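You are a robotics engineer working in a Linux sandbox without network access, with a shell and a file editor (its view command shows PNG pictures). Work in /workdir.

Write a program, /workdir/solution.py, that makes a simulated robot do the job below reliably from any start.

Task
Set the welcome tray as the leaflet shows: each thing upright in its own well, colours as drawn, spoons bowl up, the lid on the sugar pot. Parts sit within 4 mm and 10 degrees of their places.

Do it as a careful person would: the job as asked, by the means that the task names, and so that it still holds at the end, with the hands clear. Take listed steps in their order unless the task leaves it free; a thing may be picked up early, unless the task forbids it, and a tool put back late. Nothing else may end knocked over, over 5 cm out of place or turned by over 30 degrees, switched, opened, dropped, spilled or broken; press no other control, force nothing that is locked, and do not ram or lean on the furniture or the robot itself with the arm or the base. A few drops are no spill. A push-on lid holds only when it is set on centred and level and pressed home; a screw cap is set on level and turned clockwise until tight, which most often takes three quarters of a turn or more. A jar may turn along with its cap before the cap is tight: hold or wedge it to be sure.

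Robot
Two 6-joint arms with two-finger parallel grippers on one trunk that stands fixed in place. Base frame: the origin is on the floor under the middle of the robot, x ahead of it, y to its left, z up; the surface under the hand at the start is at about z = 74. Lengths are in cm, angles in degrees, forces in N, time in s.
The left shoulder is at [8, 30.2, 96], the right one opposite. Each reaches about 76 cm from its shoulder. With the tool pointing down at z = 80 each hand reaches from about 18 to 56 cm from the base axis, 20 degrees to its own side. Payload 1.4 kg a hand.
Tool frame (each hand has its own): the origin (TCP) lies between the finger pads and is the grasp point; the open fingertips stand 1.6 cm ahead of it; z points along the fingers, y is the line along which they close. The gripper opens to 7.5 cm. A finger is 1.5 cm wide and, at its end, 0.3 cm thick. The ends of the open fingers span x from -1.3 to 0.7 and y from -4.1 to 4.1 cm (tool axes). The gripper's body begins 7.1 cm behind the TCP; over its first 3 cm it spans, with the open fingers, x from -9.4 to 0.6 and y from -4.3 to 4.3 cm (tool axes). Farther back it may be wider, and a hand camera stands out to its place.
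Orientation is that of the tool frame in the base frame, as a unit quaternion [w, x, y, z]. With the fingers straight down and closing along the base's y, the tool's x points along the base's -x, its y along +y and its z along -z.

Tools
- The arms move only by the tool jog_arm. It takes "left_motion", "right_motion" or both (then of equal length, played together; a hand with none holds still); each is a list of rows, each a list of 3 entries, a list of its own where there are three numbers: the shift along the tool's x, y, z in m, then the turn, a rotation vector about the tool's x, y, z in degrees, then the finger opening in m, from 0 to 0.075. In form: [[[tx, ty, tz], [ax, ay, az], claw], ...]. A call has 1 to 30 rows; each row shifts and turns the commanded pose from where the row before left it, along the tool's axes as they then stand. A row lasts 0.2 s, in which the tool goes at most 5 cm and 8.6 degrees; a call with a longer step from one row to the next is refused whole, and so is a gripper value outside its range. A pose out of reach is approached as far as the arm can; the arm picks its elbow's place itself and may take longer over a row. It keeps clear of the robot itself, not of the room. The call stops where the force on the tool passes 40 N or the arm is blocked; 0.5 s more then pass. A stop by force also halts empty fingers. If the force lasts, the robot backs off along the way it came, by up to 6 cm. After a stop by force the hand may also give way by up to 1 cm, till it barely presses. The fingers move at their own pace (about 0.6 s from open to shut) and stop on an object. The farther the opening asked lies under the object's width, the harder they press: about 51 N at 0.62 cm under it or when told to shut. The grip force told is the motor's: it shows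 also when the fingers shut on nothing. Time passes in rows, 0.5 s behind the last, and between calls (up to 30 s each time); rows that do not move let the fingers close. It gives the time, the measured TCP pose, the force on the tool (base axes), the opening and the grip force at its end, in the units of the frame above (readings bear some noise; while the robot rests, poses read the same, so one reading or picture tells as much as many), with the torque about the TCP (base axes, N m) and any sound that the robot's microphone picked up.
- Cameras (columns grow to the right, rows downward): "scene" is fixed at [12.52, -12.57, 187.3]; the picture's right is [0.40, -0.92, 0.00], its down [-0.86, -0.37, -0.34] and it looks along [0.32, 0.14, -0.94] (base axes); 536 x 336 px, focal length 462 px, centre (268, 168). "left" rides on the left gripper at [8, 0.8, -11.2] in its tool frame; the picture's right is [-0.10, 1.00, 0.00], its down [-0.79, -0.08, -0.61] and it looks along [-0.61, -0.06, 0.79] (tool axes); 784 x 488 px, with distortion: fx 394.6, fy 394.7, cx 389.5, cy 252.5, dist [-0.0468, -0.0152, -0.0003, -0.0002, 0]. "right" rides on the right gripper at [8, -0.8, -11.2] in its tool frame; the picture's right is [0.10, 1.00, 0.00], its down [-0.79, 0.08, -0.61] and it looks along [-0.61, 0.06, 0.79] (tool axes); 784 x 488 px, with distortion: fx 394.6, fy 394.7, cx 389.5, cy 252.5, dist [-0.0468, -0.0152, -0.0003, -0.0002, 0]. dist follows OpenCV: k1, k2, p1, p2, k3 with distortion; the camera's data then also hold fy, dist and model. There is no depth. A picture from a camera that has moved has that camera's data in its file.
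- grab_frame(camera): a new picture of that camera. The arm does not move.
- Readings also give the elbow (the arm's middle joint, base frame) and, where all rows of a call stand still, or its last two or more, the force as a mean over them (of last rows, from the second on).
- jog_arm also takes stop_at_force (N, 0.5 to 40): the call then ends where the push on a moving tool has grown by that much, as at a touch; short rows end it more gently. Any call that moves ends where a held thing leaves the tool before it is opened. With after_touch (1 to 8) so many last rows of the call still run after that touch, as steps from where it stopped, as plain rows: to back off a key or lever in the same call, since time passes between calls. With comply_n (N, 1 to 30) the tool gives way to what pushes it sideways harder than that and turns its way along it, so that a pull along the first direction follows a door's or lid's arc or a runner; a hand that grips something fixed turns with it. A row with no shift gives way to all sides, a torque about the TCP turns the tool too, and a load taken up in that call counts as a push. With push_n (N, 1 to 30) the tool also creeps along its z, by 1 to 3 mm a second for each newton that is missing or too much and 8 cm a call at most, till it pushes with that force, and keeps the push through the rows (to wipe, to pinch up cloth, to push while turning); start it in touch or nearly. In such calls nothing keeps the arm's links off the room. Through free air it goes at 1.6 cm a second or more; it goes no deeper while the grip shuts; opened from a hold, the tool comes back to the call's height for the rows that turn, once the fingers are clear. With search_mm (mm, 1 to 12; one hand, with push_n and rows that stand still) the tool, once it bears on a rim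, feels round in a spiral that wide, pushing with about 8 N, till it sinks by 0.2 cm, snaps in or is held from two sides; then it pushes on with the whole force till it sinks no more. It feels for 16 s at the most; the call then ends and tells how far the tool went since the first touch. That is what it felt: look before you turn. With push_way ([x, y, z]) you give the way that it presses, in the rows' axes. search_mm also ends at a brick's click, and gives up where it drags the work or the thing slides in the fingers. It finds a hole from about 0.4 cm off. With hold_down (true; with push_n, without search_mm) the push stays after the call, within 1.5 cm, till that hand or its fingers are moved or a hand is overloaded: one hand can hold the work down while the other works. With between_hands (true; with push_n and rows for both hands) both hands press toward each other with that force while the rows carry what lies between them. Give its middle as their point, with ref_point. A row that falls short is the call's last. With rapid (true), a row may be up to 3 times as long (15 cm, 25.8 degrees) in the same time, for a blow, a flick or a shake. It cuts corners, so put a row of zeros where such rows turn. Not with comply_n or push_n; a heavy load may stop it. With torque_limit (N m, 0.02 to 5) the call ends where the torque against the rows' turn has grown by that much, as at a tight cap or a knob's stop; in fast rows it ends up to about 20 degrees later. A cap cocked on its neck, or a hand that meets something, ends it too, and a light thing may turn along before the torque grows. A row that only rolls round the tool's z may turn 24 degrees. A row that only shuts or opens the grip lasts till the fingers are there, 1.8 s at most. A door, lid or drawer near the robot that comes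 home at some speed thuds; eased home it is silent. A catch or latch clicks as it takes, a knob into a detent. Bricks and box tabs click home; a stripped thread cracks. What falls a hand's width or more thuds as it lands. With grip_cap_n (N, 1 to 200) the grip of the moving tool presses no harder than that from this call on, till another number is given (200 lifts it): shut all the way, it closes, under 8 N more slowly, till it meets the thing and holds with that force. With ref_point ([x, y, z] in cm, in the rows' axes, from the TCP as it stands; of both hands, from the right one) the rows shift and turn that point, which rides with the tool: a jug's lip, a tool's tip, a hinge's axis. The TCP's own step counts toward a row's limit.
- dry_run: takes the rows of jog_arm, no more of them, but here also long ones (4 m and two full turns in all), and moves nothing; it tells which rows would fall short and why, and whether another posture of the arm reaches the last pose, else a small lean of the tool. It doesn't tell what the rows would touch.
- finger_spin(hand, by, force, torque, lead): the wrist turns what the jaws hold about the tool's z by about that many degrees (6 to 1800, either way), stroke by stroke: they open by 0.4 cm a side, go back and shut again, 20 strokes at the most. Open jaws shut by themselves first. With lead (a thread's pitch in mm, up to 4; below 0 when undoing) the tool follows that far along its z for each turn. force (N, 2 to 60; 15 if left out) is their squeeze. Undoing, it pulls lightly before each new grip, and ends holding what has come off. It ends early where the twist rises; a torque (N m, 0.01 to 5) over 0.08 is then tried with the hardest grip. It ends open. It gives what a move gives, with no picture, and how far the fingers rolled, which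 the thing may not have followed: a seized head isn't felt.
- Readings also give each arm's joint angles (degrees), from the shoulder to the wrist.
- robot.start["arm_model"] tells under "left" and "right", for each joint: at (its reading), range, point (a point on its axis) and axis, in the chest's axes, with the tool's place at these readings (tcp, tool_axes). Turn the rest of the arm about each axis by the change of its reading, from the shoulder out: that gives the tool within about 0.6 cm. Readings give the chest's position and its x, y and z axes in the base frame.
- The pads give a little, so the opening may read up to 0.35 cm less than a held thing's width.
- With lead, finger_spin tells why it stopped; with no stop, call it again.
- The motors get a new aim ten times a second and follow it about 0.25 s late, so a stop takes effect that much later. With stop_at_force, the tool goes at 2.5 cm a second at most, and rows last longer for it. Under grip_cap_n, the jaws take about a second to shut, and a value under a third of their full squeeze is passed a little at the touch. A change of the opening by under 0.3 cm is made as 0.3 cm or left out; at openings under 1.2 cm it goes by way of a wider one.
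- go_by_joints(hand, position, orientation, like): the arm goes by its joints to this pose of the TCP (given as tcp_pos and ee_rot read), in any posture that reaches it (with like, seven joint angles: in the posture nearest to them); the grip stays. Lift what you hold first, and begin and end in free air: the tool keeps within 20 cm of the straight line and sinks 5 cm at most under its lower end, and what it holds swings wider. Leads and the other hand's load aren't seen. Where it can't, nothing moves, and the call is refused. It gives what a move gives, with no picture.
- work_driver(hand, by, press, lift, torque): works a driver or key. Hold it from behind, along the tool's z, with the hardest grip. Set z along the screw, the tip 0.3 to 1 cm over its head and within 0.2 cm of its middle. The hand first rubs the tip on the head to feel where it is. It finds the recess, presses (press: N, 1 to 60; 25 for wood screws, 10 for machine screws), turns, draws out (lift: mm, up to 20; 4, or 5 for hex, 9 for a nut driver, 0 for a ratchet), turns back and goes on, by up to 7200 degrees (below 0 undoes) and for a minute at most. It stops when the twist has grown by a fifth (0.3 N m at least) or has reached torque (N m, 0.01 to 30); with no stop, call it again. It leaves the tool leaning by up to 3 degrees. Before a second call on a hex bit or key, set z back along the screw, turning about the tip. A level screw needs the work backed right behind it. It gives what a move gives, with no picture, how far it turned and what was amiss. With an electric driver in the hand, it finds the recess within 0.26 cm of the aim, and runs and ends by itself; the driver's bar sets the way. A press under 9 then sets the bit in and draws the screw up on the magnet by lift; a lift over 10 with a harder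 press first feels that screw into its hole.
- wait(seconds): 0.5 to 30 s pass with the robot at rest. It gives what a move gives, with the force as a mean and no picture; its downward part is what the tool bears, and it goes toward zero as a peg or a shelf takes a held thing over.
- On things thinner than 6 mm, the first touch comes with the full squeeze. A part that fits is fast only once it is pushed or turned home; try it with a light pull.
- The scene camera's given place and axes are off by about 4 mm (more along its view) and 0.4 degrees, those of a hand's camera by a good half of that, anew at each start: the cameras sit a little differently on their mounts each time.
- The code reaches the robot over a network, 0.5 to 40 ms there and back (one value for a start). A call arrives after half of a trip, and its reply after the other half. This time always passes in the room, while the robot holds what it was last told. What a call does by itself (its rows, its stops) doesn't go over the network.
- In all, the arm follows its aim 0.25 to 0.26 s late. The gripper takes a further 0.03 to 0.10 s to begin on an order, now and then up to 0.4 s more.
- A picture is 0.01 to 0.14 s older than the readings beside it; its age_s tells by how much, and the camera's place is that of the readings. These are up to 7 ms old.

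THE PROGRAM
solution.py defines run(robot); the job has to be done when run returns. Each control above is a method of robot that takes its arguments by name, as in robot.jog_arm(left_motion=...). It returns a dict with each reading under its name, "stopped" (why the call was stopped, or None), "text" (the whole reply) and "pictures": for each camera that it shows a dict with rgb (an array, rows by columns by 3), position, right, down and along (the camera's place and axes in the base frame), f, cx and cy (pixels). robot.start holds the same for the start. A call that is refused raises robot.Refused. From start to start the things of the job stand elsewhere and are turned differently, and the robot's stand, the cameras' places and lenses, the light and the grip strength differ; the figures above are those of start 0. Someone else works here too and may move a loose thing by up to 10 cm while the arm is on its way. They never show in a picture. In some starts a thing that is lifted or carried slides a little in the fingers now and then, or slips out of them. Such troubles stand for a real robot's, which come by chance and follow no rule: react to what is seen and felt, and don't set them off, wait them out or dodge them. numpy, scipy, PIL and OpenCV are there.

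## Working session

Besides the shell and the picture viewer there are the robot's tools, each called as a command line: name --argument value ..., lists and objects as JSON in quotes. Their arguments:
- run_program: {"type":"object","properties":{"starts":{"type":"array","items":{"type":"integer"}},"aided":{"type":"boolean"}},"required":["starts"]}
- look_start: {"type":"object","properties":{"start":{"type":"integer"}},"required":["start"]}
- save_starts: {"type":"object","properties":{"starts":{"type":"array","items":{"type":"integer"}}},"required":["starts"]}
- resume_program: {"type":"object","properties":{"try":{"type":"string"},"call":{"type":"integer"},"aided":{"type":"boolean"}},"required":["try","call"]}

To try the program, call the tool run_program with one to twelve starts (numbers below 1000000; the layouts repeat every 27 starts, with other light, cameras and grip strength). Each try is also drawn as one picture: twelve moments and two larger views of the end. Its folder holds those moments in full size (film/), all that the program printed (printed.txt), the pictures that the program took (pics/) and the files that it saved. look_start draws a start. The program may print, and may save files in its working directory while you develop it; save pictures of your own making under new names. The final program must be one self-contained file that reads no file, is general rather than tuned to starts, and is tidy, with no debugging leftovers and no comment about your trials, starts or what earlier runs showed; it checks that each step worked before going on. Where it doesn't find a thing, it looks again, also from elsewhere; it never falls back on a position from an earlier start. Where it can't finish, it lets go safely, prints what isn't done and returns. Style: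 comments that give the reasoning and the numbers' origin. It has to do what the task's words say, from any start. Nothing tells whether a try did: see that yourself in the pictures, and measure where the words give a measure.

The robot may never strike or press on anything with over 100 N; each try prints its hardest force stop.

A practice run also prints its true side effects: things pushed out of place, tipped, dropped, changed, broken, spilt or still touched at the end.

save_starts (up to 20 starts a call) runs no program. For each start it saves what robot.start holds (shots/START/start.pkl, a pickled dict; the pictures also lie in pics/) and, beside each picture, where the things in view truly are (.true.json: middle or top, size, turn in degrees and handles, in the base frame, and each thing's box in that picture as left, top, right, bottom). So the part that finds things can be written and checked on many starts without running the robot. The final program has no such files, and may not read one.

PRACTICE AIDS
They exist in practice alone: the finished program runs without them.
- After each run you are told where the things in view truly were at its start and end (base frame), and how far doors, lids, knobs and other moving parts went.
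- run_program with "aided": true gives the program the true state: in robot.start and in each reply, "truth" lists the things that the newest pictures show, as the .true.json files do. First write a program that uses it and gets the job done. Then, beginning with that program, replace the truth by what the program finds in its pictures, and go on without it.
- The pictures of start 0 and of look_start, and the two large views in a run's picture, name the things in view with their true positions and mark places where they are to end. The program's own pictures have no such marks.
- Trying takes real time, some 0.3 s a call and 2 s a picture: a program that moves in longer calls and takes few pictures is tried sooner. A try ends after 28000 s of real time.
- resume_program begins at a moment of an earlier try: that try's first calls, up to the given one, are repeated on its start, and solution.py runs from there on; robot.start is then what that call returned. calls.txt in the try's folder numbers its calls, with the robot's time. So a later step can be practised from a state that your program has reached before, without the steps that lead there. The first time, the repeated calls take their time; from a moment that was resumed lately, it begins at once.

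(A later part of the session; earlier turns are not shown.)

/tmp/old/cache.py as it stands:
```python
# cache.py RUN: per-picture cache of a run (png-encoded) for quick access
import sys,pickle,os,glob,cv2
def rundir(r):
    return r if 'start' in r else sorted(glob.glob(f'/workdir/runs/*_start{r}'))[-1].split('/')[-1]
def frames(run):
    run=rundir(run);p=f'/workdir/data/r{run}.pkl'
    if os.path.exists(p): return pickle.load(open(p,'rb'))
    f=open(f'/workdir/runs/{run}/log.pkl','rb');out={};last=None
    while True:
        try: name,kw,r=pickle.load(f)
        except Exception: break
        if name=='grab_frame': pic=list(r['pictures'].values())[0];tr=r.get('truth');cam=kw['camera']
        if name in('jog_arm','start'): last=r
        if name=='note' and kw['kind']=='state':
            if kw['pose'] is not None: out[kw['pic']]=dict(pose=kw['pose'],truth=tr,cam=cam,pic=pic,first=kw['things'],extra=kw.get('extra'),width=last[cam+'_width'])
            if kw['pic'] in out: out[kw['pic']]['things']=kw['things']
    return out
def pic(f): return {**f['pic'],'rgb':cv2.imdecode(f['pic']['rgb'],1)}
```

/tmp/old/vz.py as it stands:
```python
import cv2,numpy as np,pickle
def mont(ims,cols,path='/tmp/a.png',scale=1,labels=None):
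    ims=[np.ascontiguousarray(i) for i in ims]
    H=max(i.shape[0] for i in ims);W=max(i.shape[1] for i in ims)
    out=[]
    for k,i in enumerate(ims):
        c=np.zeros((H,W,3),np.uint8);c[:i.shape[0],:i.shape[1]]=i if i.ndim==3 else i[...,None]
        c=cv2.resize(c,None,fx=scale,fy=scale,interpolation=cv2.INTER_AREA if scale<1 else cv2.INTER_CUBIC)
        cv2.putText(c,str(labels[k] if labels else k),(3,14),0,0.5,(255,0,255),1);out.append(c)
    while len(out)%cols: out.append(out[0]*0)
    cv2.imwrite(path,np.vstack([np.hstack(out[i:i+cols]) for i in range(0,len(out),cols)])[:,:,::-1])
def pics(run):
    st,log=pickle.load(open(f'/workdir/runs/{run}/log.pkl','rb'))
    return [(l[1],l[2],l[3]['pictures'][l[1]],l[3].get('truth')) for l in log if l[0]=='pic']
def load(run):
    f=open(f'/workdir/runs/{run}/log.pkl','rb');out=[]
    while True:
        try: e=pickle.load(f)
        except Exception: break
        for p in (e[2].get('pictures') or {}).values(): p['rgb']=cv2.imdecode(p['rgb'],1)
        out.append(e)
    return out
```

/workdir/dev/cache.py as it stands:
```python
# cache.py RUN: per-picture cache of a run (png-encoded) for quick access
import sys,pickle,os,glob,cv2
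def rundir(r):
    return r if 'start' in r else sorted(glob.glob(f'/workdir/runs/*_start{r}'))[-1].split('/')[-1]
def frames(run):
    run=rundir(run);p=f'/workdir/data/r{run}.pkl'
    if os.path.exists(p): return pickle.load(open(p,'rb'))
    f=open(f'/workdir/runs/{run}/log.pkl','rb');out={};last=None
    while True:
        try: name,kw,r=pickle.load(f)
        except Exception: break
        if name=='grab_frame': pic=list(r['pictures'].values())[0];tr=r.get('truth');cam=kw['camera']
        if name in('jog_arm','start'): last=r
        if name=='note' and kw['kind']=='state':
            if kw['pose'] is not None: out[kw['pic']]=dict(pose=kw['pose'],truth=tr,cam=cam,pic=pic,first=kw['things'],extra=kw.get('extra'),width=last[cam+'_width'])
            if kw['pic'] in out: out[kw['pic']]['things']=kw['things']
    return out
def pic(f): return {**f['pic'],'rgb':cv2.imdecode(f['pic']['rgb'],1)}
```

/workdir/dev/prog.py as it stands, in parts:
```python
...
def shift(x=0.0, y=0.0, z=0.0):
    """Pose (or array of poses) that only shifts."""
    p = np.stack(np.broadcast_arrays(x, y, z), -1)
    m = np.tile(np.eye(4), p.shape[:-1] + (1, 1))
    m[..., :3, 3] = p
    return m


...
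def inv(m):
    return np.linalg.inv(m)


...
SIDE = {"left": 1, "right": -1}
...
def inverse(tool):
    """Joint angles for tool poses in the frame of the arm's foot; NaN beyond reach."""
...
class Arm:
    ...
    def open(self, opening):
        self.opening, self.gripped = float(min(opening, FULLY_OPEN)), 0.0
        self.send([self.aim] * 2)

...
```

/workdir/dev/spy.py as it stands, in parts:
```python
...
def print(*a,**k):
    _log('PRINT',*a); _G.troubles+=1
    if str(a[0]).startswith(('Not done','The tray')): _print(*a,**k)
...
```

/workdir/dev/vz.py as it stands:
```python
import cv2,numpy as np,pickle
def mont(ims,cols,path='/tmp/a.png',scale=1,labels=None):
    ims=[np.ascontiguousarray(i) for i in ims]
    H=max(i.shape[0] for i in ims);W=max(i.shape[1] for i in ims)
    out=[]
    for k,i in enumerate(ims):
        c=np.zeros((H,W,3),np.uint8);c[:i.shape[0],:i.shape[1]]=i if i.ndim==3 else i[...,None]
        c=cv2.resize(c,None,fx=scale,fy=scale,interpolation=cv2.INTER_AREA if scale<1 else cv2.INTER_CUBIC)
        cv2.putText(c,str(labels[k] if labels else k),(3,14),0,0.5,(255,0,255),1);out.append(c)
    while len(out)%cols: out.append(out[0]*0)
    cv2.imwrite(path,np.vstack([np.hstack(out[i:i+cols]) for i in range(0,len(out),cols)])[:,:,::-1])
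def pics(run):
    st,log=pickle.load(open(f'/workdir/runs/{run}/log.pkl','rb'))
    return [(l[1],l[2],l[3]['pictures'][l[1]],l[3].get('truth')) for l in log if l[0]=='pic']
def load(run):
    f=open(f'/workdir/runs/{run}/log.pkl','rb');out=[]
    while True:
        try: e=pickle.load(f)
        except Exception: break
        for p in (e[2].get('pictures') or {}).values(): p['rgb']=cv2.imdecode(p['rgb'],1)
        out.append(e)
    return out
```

```bash
cd /workdir/dev; cat > jt.py <<'EOF'
# jt.py RUN a b : commanded vs read joints
from prog import *
import sys,pickle,re
from cache import rundir
np.set_printoptions(precision=1,suppress=True,linewidth=200)
f=open(f'/workdir/runs/{rundir(sys.argv[1])}/log.pkl','rb');n=0;a,b=map(int,sys.argv[2:4]);cmd={}
def rd(r,s):
    w,x,y,z=r[s+'_ee_rot'];m=shift(*r[s+'_tcp_pos']);m[:3,:3]=Rotation.from_quat([x,y,z,w]).as_matrix();return m
J=lambda m,s:inverse(inv(shift(6,30*SIDE[s],96))@m)
while n<b:
    try: name,kw,r=pickle.load(f)
    except Exception: break
    if name=='start': cmd={s:rd(r,s) for s in SIDE};continue
    if name=='note': continue
    n+=1
    if name=='jog_arm':
        s='left' if 'left_motion' in kw else 'right'
        for t,v,o in kw[s+'_motion']:
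            m=shift(*np.array(t)*100);m[:3,:3]=Rotation.from_rotvec(v,degrees=True).as_matrix();cmd[s]=cmd[s]@m
        if n>=a: print(n,s[0],len(kw[s+'_motion']),'aim',J(cmd[s],s),'read',J(rd(r,s),s),'given',r[s+'_joint angles'],'dp',rd(r,s)[:3,3]-cmd[s][:3,3],r['stopped'] or '',' '.join(l[:150] for l in r['text'].split('\n') if 'reach' in l or 'short' in l))
        if r['stopped']: cmd[s]=rd(r,s)
EOF
python jt.py 14 86 122; python jt.py 8 88 96
```

```text
87 r 14 aim [-24.1  62.2 -62.8  83.   11.7  62.8] read [-24.1  61.4 -60.3  77.7  11.6  62.5] given [-24.1, 61.5, 0.0, 29.5, 77.8, 78.4, 62.6] dp [ 1.3 -0.6 -0.3]  
90 r 5 aim [-24.1  64.  -59.5  77.8  11.7  62.8] read [-24.2  64.3 -60.1  78.   11.8  62.8] given [-24.2, 64.1, 0.0, 30.3, 77.8, 78.3, 62.8] dp [ 0.1 -0.1  0.1]  
92 r 3 aim [-23.9  65.3 -62.4  80.3  11.6  62.9] read [-24.   64.7 -61.4  77.6  11.7  62.7] given [-24.0, 64.4, 0.0, 29.2, 77.3, 78.3, 62.8] dp [ 0.7 -0.4  0.1]  
93 r 5 aim [-24.   63.1 -56.   76.6  11.6  63. ] read [-24.1  64.1 -58.6  77.3  11.7  62.8] given [-24.1, 64.2, 0.0, 31.2, 77.4, 78.3, 62.8] dp [ 0.4 -0.2  0.4]  
94 r 5 aim [-24.   62.  -50.1  71.6  11.6  62.9] read [-24.2  62.4 -50.3  71.7  11.7  62.8] given [-24.2, 62.6, 0.0, 39.3, 72.0, 78.3, 62.8] dp [-0.1 -0.1 -0.3]  
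95 r 4 aim [-23.9  63.1 -52.8  72.5  11.7  62.9] read [-24.   63.4 -53.8  72.7  11.8  62.8] given [-23.9, 63.5, 0.0, 35.9, 72.9, 78.3, 62.8] dp [ 0.2 -0.2  0.2]  
98 r 2 aim [-23.9  63.1 -52.8  72.5  11.7  62.9] read [-24.   63.5 -53.6  71.9  12.1  62.8] given [-24.0, 63.5, 0.0, 36.4, 71.9, 77.9, 62.8] dp [ 0.5 -0.2  0.1]  
99 r 4 aim [-23.9  63.1 -52.8  72.5  11.7  62.9] read [-24.   63.6 -53.8  72.   12.1  62.8] given [-24.0, 63.5, 0.0, 36.4, 71.9, 77.9, 62.8] dp [ 0.5 -0.2  0.1]  
102 r 4 aim [-23.9  63.1 -52.8  72.5  11.7  62.9] read [-24.   63.4 -53.5  71.6  12.1  63. ] given [-23.9, 63.6, 0.0, 36.2, 71.8, 77.9, 63.0] dp [ 0.6 -0.2  0.1]  
105 r 5 aim [-24.1  62.3 -55.   75.6  10.9  62.5] read [-24.   63.1 -53.3  72.   11.8  63. ] given [-24.1, 63.3, 0.0, 36.4, 72.2, 78.2, 62.9] dp [ 0.8 -0.  -1.4]  
108 r 6 aim [-24.   64.5 -63.8  83.2  10.8  62.5] read [-23.5  66.1 -62.1  77.    9.6  63.2] given [-23.5, 65.9, 0.0, 28.4, 76.7, 80.4, 63.2] dp [ 1.7 -0.6 -2.2]  
111 r 4 aim [-24.   64.5 -63.8  83.2  10.8  62.5] read [-23.8  64.7 -62.6  77.5  10.5  62.8] given [-23.8, 64.9, 0.0, 27.1, 77.7, 79.6, 62.8] dp [ 1.8 -0.7 -0.7]  
116 r 20 aim [ 20.5  62.  -60.6  75.6   6.4 107.7] read [ 20.5  62.8 -61.5  76.2   6.6 107.5] given [20.5, 62.9, 0.0, 28.4, 76.3, 83.4, 107.6] dp [-0.   0.  -0.3]  
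118 r 4 aim [ 20.8  66.  -67.6  78.3   5.6 108.2] read [ 20.7  64.7 -64.1  75.1   5.6 108. ] given [20.7, 64.9, 0.0, 25.6, 75.2, 84.3, 108.1] dp [ 0.4  0.  -0.3]  
119 r 5 aim [ 20.9  66.3 -66.8  78.7   6.2 108.1] read [ 20.7  65.7 -64.8  76.4   5.9 107.8] given [20.7, 65.5, 0.0, 25.6, 76.2, 84.1, 107.9] dp [ 0.5 -0.1 -0.2]  
121 r 5 aim [ 20.9  64.5 -62.1  74.9   6.2 108.1] read [ 20.6  64.8 -62.5  74.9   6.1 107.9] given [20.6, 64.7, 0.0, 27.8, 74.7, 84.0, 108.0] dp [ 0.2 -0.3 -0.2]  
122 r 2 aim [ 20.9  64.5 -62.1  74.9   6.2 108.1] read [ 20.7  63.9 -60.1  73.7   6.  108. ] given [20.7, 64.2, 0.0, 29.3, 74.0, 84.0, 108.0] dp [-0.  -0.2 -0.5]  
88 l 21 aim [50.4  3.8  7.7 63.2 -2.   0.8] read [50.3  3.9  7.9 62.9 -2.1  0.9] given [-50.3, 3.8, 0.0, 98.0, 62.9, 88.0, -0.9] dp [ 0.1 -0.  -0.2]  
90 r 25 aim [ -17.7   60.9  -61.7   79.4   23.7 -112.5] read [ -17.9   60.2  -61.3   79.4   23.6 -112.3] given [-17.9, 59.9, 0.0, 29.3, 79.0, 66.3, -112.4] dp [-0.2 -0.2  0.4]  
93 r 5 aim [ -17.5   64.2  -61.6   75.7   23.8 -112.5] read [ -17.7   64.5  -62.6   76.3   23.6 -112.4] given [-17.7, 64.5, 0.0, 27.4, 76.3, 66.3, -112.4] dp [-0.  -0.2  0.2]  
95 r 4 aim [ -17.7   62.3  -61.6   77.3   23.7 -112.2] read [ -17.8   63.   -61.5   77.    23.8 -112.5] given [-17.8, 63.1, 0.0, 28.3, 77.1, 66.3, -112.5] dp [ 0.  -0.1 -0.7]  
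```

```bash
cd /workdir/dev; python - <<'EOF'
import vz,cv2,glob
d='/workdir/runs/017_start14/'
fs=sorted(glob.glob(d+'x_*.png'))
vz.mont([cv2.imread(f)[...,::-1][100:420,230:560] for f in fs],3,labels=[f.split('/')[-1] for f in fs])
EOF
```

```text
(no output)
```

View /tmp/a.png

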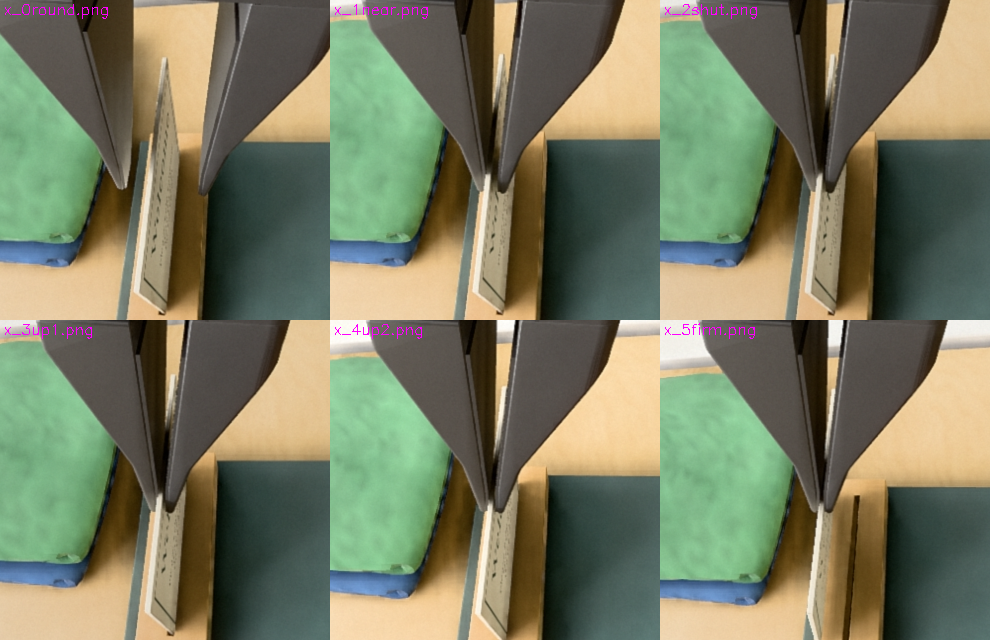

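```bash
cd /workdir; python - <<'EOF'
import pickle,glob
import numpy as np
for r in ('017_start14','017_start8','016_start2','016_start0'):
    f=open(f'runs/{r}/log.pkl','rb');n=0;Q=[]
    while n<900:
        try: name,kw,x=pickle.load(f)
        except Exception: break
        if name=='start': print(r,[j['range'] for j in x['arm_model']['right']['joints']] if 'joints' in x['arm_model']['right'] else x['arm_model']['right'])
        if name in('note','start'): continue
        n+=1
        if r=='017_start14' and n in(86,87,108): print(n,x['text'][:900])
        if name=='jog_arm':
            Q.append(x['right_joint angles'])
    Q=np.array(Q);print(Q.min(0),Q.max(0));print(Q[np.argsort(-Q[:,4])[:40:5]])
EOF
```

```text
017_start14 {'at': [34.32, 21.42, 0.0, 80.53, 77.47, 90.24, 34.11], 'range': [[-148.0, 173.0], [-88.0, 118.0], [0.0, 0.0], [2.0, 175.0], [-88.0, 88.0], [2.0, 178.0], [-118.0, 118.0]], 'point': [[6.0, -30.0, -4.09], [7.65, -28.87, 0.0], [7.65, -28.87, 0.0], [15.61, -23.43, 24.58], [36.43, -9.22, 25.38], [39.76, -6.95, 18.02], [36.53, -9.17, 14.45]], 'axis': [[0.0, 0.0, 1.0], [-0.5639, 0.8259, 0.0], [0.0, 0.0, 0.0], [-0.5639, 0.8259, 0.0], [-0.5639, 0.8259, 0.0], [-0.8258, -0.5638, -0.0101], [0.0108, 0.0022, -0.9999]], 'slides': [False, False, False, False, False, False, False], 'tcp': [32.27, -9.16, 1.3], 'tool_axes': [[-0.9999, -0.0038, -0.0108], [-0.0038, 1.0, 0.0022], [0.0108, 0.0022, -0.9999]]}
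86 every row is in reach
87 t: 162.1
left_tcp_pos: [25.36, 52.11, 99.28]
left_ee_rot: [0.107, -0.445, 0.889, 0.021]
left_contact_force: [1.3, 1.5, 0.2]
left_moment: [0.04, 0.04, -0.02]
left_width: 7.5
left_finger_force: 0.1
left_joint angles: [-50.8, 3.1, 0.0, 97.7, 67.1, 87.2, 2.6]
left_elbow: [8.21, 32.7, 122.41]
right_tcp_pos: [56.63, -44.81, 91.32]
right_ee_rot: [0.059, 0.672, 0.727, 0.127]
right_contact_force: [-8.3, 4.0, -3.4]
right_moment: [-0.18, -0.36, -0.01]
right_width: 3.01
right_finger_force: 0.0
right_joint angles: [-24.1, 61.5, 0.0, 29.5, 77.8, 78.4, 62.6]
right_elbow: [29.0, -40.29, 108.62]
right joints allow a turn about the tool's z of: [50.0, 0.0]
chest position: [0.01, 0.0, 96.0]
chest axes: [[1.0, 0.0, 0.0], [0.0, 1.0, 0.0], [0.0, 0.0, 1.0]]
108 t: 177.4
left_tcp_pos: [25.34, 52.1, 99.27]
left_ee_rot: [0.107, -0.445, 0.889, 0.021]
left_contact_force: [0.3, 0.6, 1.3]
left_moment: [0.01, 0.04, 0.0]
left_width: 7.5
left_finger_force: 0.0
left_joint angles: [-50.8, 3.1, 0.0, 97.7, 67.1, 87.2, 2.7]
left_elbow: [8.21, 32.59, 122.39]
right_tcp_pos: [56.95, -44.87, 87.78]
right_ee_rot: [0.045, 0.677, 0.727, 0.105]
right_contact_force: [-7.1, 3.3, -4.2]
right_moment: [-0.28, -0.42, -0.08]
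right_width: 0.25
right_finger_force: 4.9
right_joint angles: [-23.5, 65.9, 0.0, 28.4, 76.7, 80.4, 63.2]
right_elbow: [29.89, -40.39, 106.8]
right joints allow a turn about the tool's z of: [50.0, 0.0]
chest position: [0.01, 0.0, 96.0]
chest axes: [[1.0, 0.0, 0.0], [0.0, 1.0, 0.0], [0.0, 0.0, 1.0]]
[ -49.4   -4.     0.    25.6   31.4   75.1 -113. ] [ 45.7  65.9   0.  112.6  81.8 120.8 108.1]
[[-18.    4.1   0.   90.5  81.8  84.1 -17.1]
 [ 34.3  21.4   0.   80.5  77.5  90.2  34.1]
 [ 20.5  62.9   0.   28.4  76.3  83.4 107.6]
 [ 20.7  64.2   0.   29.3  74.   84.  108. ]
 [-24.   63.5   0.   36.4  71.9  77.9  62.8]
 [ 25.2  36.    0.   62.3  66.7 100.1   4.8]
 [-49.    4.2   0.   97.6  64.3  91.3  -2.3]
 [-49.    4.3   0.   97.6  64.2  91.4  -2.5]]
017_start8 {'at': [29.88, 13.48, 0.0, 91.02, 75.2, 89.51, 29.65], 'range': [[-148.0, 173.0], [-88.0, 118.0], [0.0, 0.0], [2.0, 175.0], [-88.0, 88.0], [2.0, 178.0], [-118.0, 118.0]], 'point': [[6.0, -30.0, -4.09], [7.73, -29.0, 0.0], [7.73, -29.0, 0.0], [13.07, -25.94, 25.67], [34.94, -13.37, 25.35], [38.4, -11.39, 17.97], [34.97, -13.32, 14.42]], 'axis': [[0.0, 0.0, 1.0], [-0.4982, 0.8671, 0.0], [0.0, 0.0, 0.0], [-0.4982, 0.8671, 0.0], [-0.4982, 0.8671, 0.0], [-0.8671, -0.4982, -0.0053], [0.0003, 0.0101, -1.0]], 'slides': [False, False, False, False, False, False, False], 'tcp': [30.58, -13.2, 1.32], 'tool_axes': [[-1.0, -0.0039, -0.0004], [-0.004, 0.9999, 0.0101], [0.0003, 0.0101, -1.0]]}
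[ -50.    -3.4    0.    27.4   29.4   57.  -114.8] [ 53.   64.5   0.  112.8  83.  129.3  95.9]
[[-19.    4.1   0.   91.2  83.   82.9 -18.9]
 [ 29.9  13.5   0.   91.   75.2  89.5  29.7]
 [-18.2   7.8   0.   81.9  68.3  92.  -55.9]
 [-49.9   3.9   0.   98.5  65.9  89.9  -4. ]
 [-49.9   3.8   0.   98.6  65.8  89.9  -4. ]
 [-49.9   3.8   0.   98.6  65.8  89.9  -4. ]
 [-49.9   3.9   0.   98.8  65.5  89.7  -4. ]
 [  1.9  16.5   0.  109.8  37.   57.   89.6]]
016_start2 {'at': [28.06, 10.77, 0.0, 94.39, 74.86, 89.73, 28.2], 'range': [[-148.0, 173.0], [-88.0, 118.0], [0.0, 0.0], [2.0, 175.0], [-88.0, 88.0], [2.0, 178.0], [-118.0, 118.0]], 'point': [[6.0, -30.0, -4.09], [7.76, -29.06, 0.0], [7.76, -29.06, 0.0], [12.12, -26.74, 25.94], [34.37, -14.88, 25.32], [37.85, -13.02, 17.92], [34.36, -14.87, 14.39]], 'axis': [[0.0, 0.0, 1.0], [-0.4704, 0.8825, 0.0], [0.0, 0.0, 0.0], [-0.4704, 0.8825, 0.0], [-0.4704, 0.8825, 0.0], [-0.8825, -0.4704, 0.0004], [-0.0025, 0.004, -1.0]], 'slides': [False, False, False, False, False, False, False], 'tcp': [29.93, -14.8, 1.3], 'tool_axes': [[-1.0, 0.0025, 0.0026], [0.0025, 1.0, 0.004], [-0.0025, 0.004, -1.0]]}
[ -51.   -19.7    0.    27.5    9.1   49.1 -111.4] [ 84.1  65.4   0.  138.8  87.4 127.  112.2]
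[[  23.5   63.9    0.    27.5   87.4   91.1  112. ]
 [  22.6   65.4    0.    30.5   83.6   89.   111.3]
 [  47.6   27.2    0.    80.7   82.5   81.3   57.6]
 [ -18.4   29.7    0.    66.4   81.9   97.  -103.8]
 [  -2.7   42.8    0.    70.1   80.6  125.3  -82.8]
 [  23.2   62.4    0.    36.4   80.    90.5  112.1]
 [  74.2   27.1    0.    61.1   79.5  110.1 -101.8]
 [  22.3   64.2    0.    36.1   79.    88.2  111.3]]
016_start0 {'at': [45.88, 20.59, 0.0, 81.72, 77.43, 89.63, 45.68], 'range': [[-148.0, 173.0], [-88.0, 118.0], [0.0, 0.0], [2.0, 175.0], [-88.0, 88.0], [2.0, 178.0], [-118.0, 118.0]], 'point': [[6.0, -30.0, -4.09], [7.39, -28.56, 0.0], [7.39, -28.56, 0.0], [13.85, -21.9, 24.71], [31.41, -3.8, 25.35], [34.18, -0.94, 17.97], [31.43, -3.75, 14.42]], 'axis': [[0.0, 0.0, 1.0], [-0.7179, 0.6962, 0.0], [0.0, 0.0, 0.0], [-0.7179, 0.6962, 0.0], [-0.7179, 0.6962, 0.0], [-0.6962, -0.7179, -0.0046], [-0.0015, 0.0079, -1.0]], 'slides': [False, False, False, False, False, False, False], 'tcp': [27.01, -3.66, 1.33], 'tool_axes': [[-1.0, -0.0034, 0.0015], [-0.0034, 1.0, 0.0079], [-0.0015, 0.0079, -1.0]]}
[ -50.3  -20.1    0.    28.2  -10.1   57.1 -112.5] [ 75.6  68.2   0.  145.   85.8 129.7 108. ]
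[[  44.5   30.4    0.    65.3   85.8  114.1  -48.4]
 [  35.8   33.8    0.    77.7   83.8  128.7  -84.4]
 [  44.6   30.2    0.    70.9   81.4  114.1  -48.4]
 [  75.6   11.7    0.    97.3   78.5  122.   -88.7]
 [  -6.6   58.     0.    40.    76.4  113.2   81.7]
 [  -6.6   58.     0.    40.7   75.4  113.1   81.9]
 [  36.4   39.5    0.    59.    74.9  120.3   -7.3]
 [  67.6    0.8    0.    98.7   73.7  129.7 -100.3]]
```

```bash
cd /workdir/dev; grep mount ../runs/017_start14/log.txt ../runs/017_start8/log.txt ../runs/016_start2/log.txt| cut -c1-260; for r in 14 8 9 016_start2 016_start0 016_start5; do echo "# $r"; python jt.py $r 1 900 | python -c "
import sys,re
import numpy as np
for l in sys.stdin:
    m=re.findall(r'\[([^\]]*)\]',l)
    a,r=[np.array(x.split(),float) for x in m[:2]]
    if a[3]>74 and (abs(a[3]-r[3])>.9 or a[3]>80): print(l.split('given')[0],'dp',m[3],l.split(']')[-1].strip()[:60])
" | head -14; done
```

```text
../runs/017_start14/log.txt:  41 mount [-0.35 -0.02  0.15] [-0.77 -0.38  0.4   3.21  1.24  2.26  0.    0.05  0.09  0.23  0.06  0.   -0.05 -0.   -0.04  0.03 -0.03  0.01  1.93  0.62 -0.48 -0.38 -0.6  -0.17]
../runs/017_start14/log.txt:  83 mount [ 0.15  0.3  -0.17] [-0.95  0.51  0.24  1.03  3.11  2.66  0.    0.03  0.05  0.41  0.05  0.   -0.1   0.03  0.07 -0.04 -0.08 -0.02  1.32  0.17 -0.36 -0.26 -1.06 -0.23]
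../runs/017_start8/log.txt:  43 mount [-0.12 -0.08 -0.03] [-0.02  0.1  -0.05  1.91  0.26  3.89 -0.    0.04 -0.03  0.2   0.22  0.   -0.08 -0.02 -0.04  0.   -0.04  0.    0.66 -0.32 -0.43 -0.14 -0.69  0.03]
../runs/017_start8/log.txt:  86 mount [-0.22  0.05  0.27] [-0.32 -0.31  0.34  4.59  1.92 -0.82  0.    0.06  0.08  0.19  0.13  0.   -0.11 -0.04 -0.02  0.09 -0.07 -0.04  1.98 -0.25 -0.3   0.03 -0.38 -0.06]
../runs/016_start2/log.txt:  42 mount [ 0.45 -0.03 -0.14] [ 0.27 -0.35 -0.36 -2.17 -2.06  1.81 -0.    0.06  0.03  0.23  0.05 -0.   -0.06 -0.02 -0.01 -0.04 -0.02 -0.06 -0.83 -1.15 -0.17  0.12 -0.61  0.09]
../runs/016_start2/log.txt:  84 mount [-0.32  0.29 -0.03] [ 0.03 -0.14 -0.08  0.66 -0.48  0.87  0.    0.07  0.02  0.25  0.02 -0.   -0.11 -0.05  0.05 -0.01 -0.06 -0.02  0.74 -1.25 -0.29  0.03 -0.73  0.06]
# 14
19 r 8 aim [-18.2   3.9   0.8  81.6   6.2 -17.4] read [-18.    4.    0.5  81.8   6.  -17.1]  dp 0.  0.  0.1 
49 l 11 aim [-52.2  61.2 -56.7  82.9  24.9 101.7] read [-52.3  60.6 -55.8  82.5  24.7 101.9]  dp -0.1 -0.   0.  
67 l 13 aim [-12.6  29.2 -13.1  83.5  29.7  52.2] read [-12.7  29.7 -13.5  84.3  29.9  52. ]  dp -0.1 -0.1  0.  
70 l 8 aim [  4.7  52.1 -49.   84.8   9.7  77. ] read [  4.6  52.3 -49.4  85.2  10.2  76.7]  dp -0.  0.  0. 
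87 r 14 aim [-24.1  62.2 -62.8  83.   11.7  62.8] read [-24.1  61.4 -60.3  77.7  11.6  62.5]  dp  1.3 -0.6 -0.3 
92 r 3 aim [-23.9  65.3 -62.4  80.3  11.6  62.9] read [-24.   64.7 -61.4  77.6  11.7  62.7]  dp  0.7 -0.4  0.1 
105 r 5 aim [-24.1  62.3 -55.   75.6  10.9  62.5] read [-24.   63.1 -53.3  72.   11.8  63. ]  dp  0.8 -0.  -1.4 
108 r 6 aim [-24.   64.5 -63.8  83.2  10.8  62.5] read [-23.5  66.1 -62.1  77.    9.6  63.2]  dp  1.7 -0.6 -2.2 
111 r 4 aim [-24.   64.5 -63.8  83.2  10.8  62.5] read [-23.8  64.7 -62.6  77.5  10.5  62.8]  dp  1.8 -0.7 -0.7 
118 r 4 aim [ 20.8  66.  -67.6  78.3   5.6 108.2] read [ 20.7  64.7 -64.1  75.1   5.6 108. ]  dp  0.4  0.  -0.3 
119 r 5 aim [ 20.9  66.3 -66.8  78.7   6.2 108.1] read [ 20.7  65.7 -64.8  76.4   5.9 107.8]  dp  0.5 -0.1 -0.2 
122 r 2 aim [ 20.9  64.5 -62.1  74.9   6.2 108.1] read [ 20.7  63.9 -60.1  73.7   6.  108. ]  dp -0.  -0.2 -0.5 
# 8
18 r 12 aim [-19.    3.7   1.2  83.2   7.3 -18.9] read [-19.    4.1   1.2  83.    7.1 -18.9]  dp  0.1 -0.1 -0.1 
47 l 30 aim [-52.3  58.1 -62.   87.   27.7 105. ] read [-52.1  58.4 -61.6  78.5  27.2 104.8]  dp  1.7 -2.2  0.2 
48 l 4 aim [-52.3  61.6 -56.7  83.7  27.7 105. ] read [-52.3  62.6 -57.6  80.5  27.8 104.9]  dp  0.8 -1.  -0.3 
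61 l 22 aim [  0.9  16.5 -11.   82.3  -5.5  30.7] read [  0.7  16.2 -10.6  81.9  -5.1  30.9]  dp 0. 0. 0. 
64 l 16 aim [ -4.1  29.2 -16.3  82.9   1.8 -49.7] read [ -4.1  29.6 -16.3  83.    1.9 -49.7]  dp -0.  -0.  -0.2 
67 l 12 aim [-43.3  20.9 -13.   80.2  13.7 -36.4] read [-43.2  21.4 -13.2  80.5  13.3 -36.7]  dp -0.1 -0.  -0.2 
76 l 15 aim [-36.5  14.6 -18.1  82.1  -6.7   3.3] read [-36.4  14.6 -18.1  81.9  -6.7   3.7]  dp 0.1 0.  0.  
82 l 17 aim [ -37.1   27.4  -38.2   83.3    6.4 -101.8] read [ -37.    27.7  -37.9   83.2    6.3 -101.8]  dp  0.   0.  -0.3 
# 9
18 r 24 aim [-18.5   4.    1.3  83.8   6.6 -14. ] read [-18.5   4.3   0.9  83.8   6.7 -14.3]  dp  0.2 -0.   0.  
30 r 16 aim [ -19.8   35.   -23.    80.1  -30.5 -102.8] read [ -19.8   35.7  -23.8   80.7  -30.5 -102.7]  dp  0.1 -0.  -0.1 
42 r 30 aim [-11.5  33.6 -14.1  83.9  29.1  83.8] read [-11.6  34.1 -14.7  84.2  28.5  83.4]  dp  0.  -0.2 -0.2 
43 r 1 aim [-11.5  33.6 -14.1  83.9  29.1  83.8] read [-11.6  34.1 -14.7  84.2  28.5  83.4]  dp  0.  -0.2 -0.2 
64 l 15 aim [-43.2  21.  -12.6  83.2  13.6 -38.4] read [-43.1  20.7 -12.4  82.8  13.4 -38.8]  dp  0.  -0.1  0.  
# 016_start2
4 r 7 aim [ 25.2  37.7 -29.6  84.6  16.8  14.9] read [ 25.   37.6 -29.6  84.6  16.6  14.8]  dp  0.  -0.1  0.1 
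29 r 13 aim [ 31.9  18.3   2.5  83.6  -8.6 -46.8] read [ 31.9  18.2   2.1  83.9  -8.9 -46.8]  dp  0.1 -0.   0.2 
32 r 13 aim [ -20.6   35.1  -22.5   82.8  -27.6 -105.6] read [ -20.4   35.1  -22.9   83.4  -27.3 -105.2]  dp 0.  0.2 0.2 
38 r 10 aim [ 10.7  -6.    0.9  83.4 -14.1 -59.3] read [ 10.7  -5.7   0.5  83.2 -14.4 -59.5]  dp  0.3 -0.   0.1 
46 l 30 aim [-68.3  39.3 -40.9  85.4  34.4  97.1] read [-68.5  39.  -40.5  85.2  34.4  96.4]  dp -0.2 -0.   0.  
65 l 14 aim [ -3.9   5.6   1.9  82.1   5.  -58.5] read [ -4.1   5.1   2.5  81.9   4.8 -58. ]  dp -0.3 -0.1 -0.  
71 l 8 aim [-43.5  20.9 -12.9  83.9  15.9 -37.8] read [-43.1  20.3 -12.2  83.1  15.4 -37.5]  dp  0.1  0.1 -0.  
74 l 15 aim [ -2.8  38.3 -28.1  84.3 -13.3 -60.9] read [ -2.6  38.8 -28.2  84.5 -13.3 -60.7]  dp -0.   0.1 -0.3 
328 r 21 aim [-22.8  55.9 -53.2  86.2   3.5  66.1] read [-22.7  56.6 -54.7  87.1   3.6  66. ]  dp 0.1 0.1 0.1 
340 r 18 aim [ 22.9  63.3 -59.   84.6  -0.2 111.7] read [ 23.   62.7 -58.   84.2  -0.  111.6]  dp -0.2  0.1  0.1 
342 r 7 aim [ 22.6  65.  -58.9  83.3  -0.3 111.2] read [ 22.8  63.2 -56.1  82.   -0.1 111.7]  dp -0.3  0.2  0.3 
343 r 4 aim [ 22.7  65.4 -59.   82.8  -0.3 111. ] read [ 22.8  64.9 -58.7  83.   -0.2 111. ]  dp -0.2  0.1  0.3 
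345 r 5 aim [ 22.3  62.1 -53.   78.7   0.9 111.4] read [ 22.6  62.9 -54.1  80.    0.5 111.5]  dp -0.3  0.1 -0.2 
346 r 5 aim [ 22.2  61.1 -49.2  75.6   1.  111. ] read [ 22.6  61.6 -49.5  76.5   0.6 111.3]  dp -0.4  0.  -0.3 
# 016_start0
13 r 30 aim [ 44.9  45.8 -44.4  85.5 -11.  -92.5] read [ 44.7  45.2 -43.6  85.  -10.8 -92.5]  dp  0.1 -0.2  0.1 
41 r 16 aim [-24.6 -20.3  18.9  82.9   5.9 -51.9] read [-24.3 -20.1  18.7  83.    5.5 -51.8]  dp  0. -0.  0. 
49 l 29 aim [-52.5  61.1 -56.9  81.4  26.6 102.9] read [-52.4  62.  -59.1  82.1  26.5 102.8]  dp  0.3 -0.2  0.2 
58 l 22 aim [  0.8  16.8 -11.1  83.7  -5.   28.3] read [  0.9  16.5 -10.9  83.4  -4.8  28.9]  dp 0.  0.2 0.1 
73 l 12 aim [ -2.4  38.6 -28.3  81.9 -15.1 -61.8] read [ -2.3  38.9 -28.6  82.4 -15.1 -61.7]  dp -0.1  0.1 -0.1 
186 l 14 aim [-49.7   7.5  -8.1  80.9   3.6  38.3] read [-50.    7.5  -8.3  80.9   3.9  38.6]  dp  0.  -0.1  0.1 
320 r 22 aim [ -6.7  60.5 -62.2  85.7 -23.3  81.8] read [ -6.5  60.  -61.8  85.3 -23.2  81.4]  dp 0.1 0.2 0.2 
366 r 3 aim [ 44.6  30.3 -19.1  81.5 -24.1 -48.4] read [ 44.7  30.1 -18.9  81.3 -24.1 -48.3]  dp -0.   0.1  0.  
367 r 3 aim [ 44.7  30.2 -20.1  82.5 -24.1 -48.3] read [ 44.6  30.1 -19.8  82.  -24.1 -48.4]  dp  0.1  0.  -0.1 
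368 r 3 aim [ 44.6  30.2 -21.1  83.2 -24.1 -48.4] read [ 44.6  30.3 -21.3  83.2 -24.1 -48.4]  dp 0.1 0.1 0.  
369 r 3 aim [ 44.6  30.4 -22.6  84.4 -24.1 -48.4] read [ 44.5  30.4 -22.5  83.9 -24.1 -48.4]  dp  0.1  0.1 -0.1 
370 r 3 aim [ 44.5  30.5 -23.9  85.1 -24.1 -48.4] read [ 44.6  30.5 -23.7  85.1 -24.  -48.3]  dp -0.1  0.  -0.1 
371 r 3 aim [ 44.6  30.7 -25.1  86.3 -24.  -48.3] read [ 44.5  30.4 -24.7  85.8 -24.  -48.4]  dp  0.1 -0.  -0.  
575 r 8 aim [ 65.3  19.1  -5.4  82.8 -38.2 -63.8] read [ 65.4  19.3  -5.5  83.2 -38.  -63.5]  dp -0.1 -0.1 -0.1 
# 016_start5
4 r 9 aim [ 25.2  37.7 -29.6  84.6  16.8  14.9] read [ 25.3  37.8 -29.2  84.4  16.7  15. ]  dp -0.1  0.  -0.2 
17 r 17 aim [-21.3 -21.9  26.   82.7   4.1 -26.9] read [-21.2 -21.7  25.7  82.5   4.4 -26.4]  dp 0.3 0.1 0.1 
38 r 11 aim [ 71.2   4.9  12.3  84.2 -21.3 -70.8] read [ 71.1   4.8  12.   84.4 -21.3 -70.9]  dp 0.1 0.  0.2 
46 l 30 aim [-68.1  39.  -40.   84.8  34.3  96.9] read [-68.   39.  -40.   84.5  33.9  96.6]  dp  0. -0. -0. 
75 l 10 aim [-13.9  28.7 -12.9  83.3  31.9  52.5] read [-14.   28.8 -13.   83.1  31.8  52.3]  dp  0.1 -0.1 -0.  
81 l 12 aim [-29.3  40.1 -49.8  82.4  11.   89.9] read [-29.3  40.  -49.6  82.3  11.   89.8]  dp -0. -0.  0. 
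251 l 18 aim [-41.9  30.7 -24.5  81.1   5.1 -28.3] read [-41.9  31.2 -24.7  81.4   5.4 -28.4]  dp -0.   0.1 -0.2 
286 l 14 aim [-30.3  41.1 -31.4  84.7   9.9  -6. ] read [-30.1  40.8 -31.4  84.6  10.3  -6.4]  dp 0.1 0.2 0.2 
289 l 20 aim [ 14.4  34.3 -15.1  76.3 -40.2 -63.2] read [ 14.1  34.7 -16.2  77.3 -39.9 -62.9]  dp  0.  -0.1  0.2 
435 r 22 aim [ -17.3   51.7  -48.8   87.    10.3 -106.4] read [ -17.2   51.6  -49.4   82.9   10.  -106.4]  dp  1.9 -0.6  0.6 
437 r 5 aim [ -17.2   52.4  -52.1   85.    10.1 -106.4] read [ -17.2   52.8  -52.3   82.6   10.1 -106.3]  dp  1.  -0.3 -0.1 
439 r 10 aim [  2.4  33.7 -32.4  82.6 -21.4 -78.1] read [  2.3  34.3 -34.7  83.  -21.1 -78.3]  dp 0.6 0.  0.6 
445 r 10 aim [ -4.9  25.4 -39.7  81.7 -40.1 -36.8] read [ -5.1  25.4 -39.9  81.9 -39.7 -37. ]  dp -0.1 -0.1  0.  
466 r 30 aim [ 24.1  55.9 -62.1  81.9  23.1 -63.1] read [ 23.8  57.2 -64.   78.   22.7 -62.8]  dp 2.  0.5 0.2 
```

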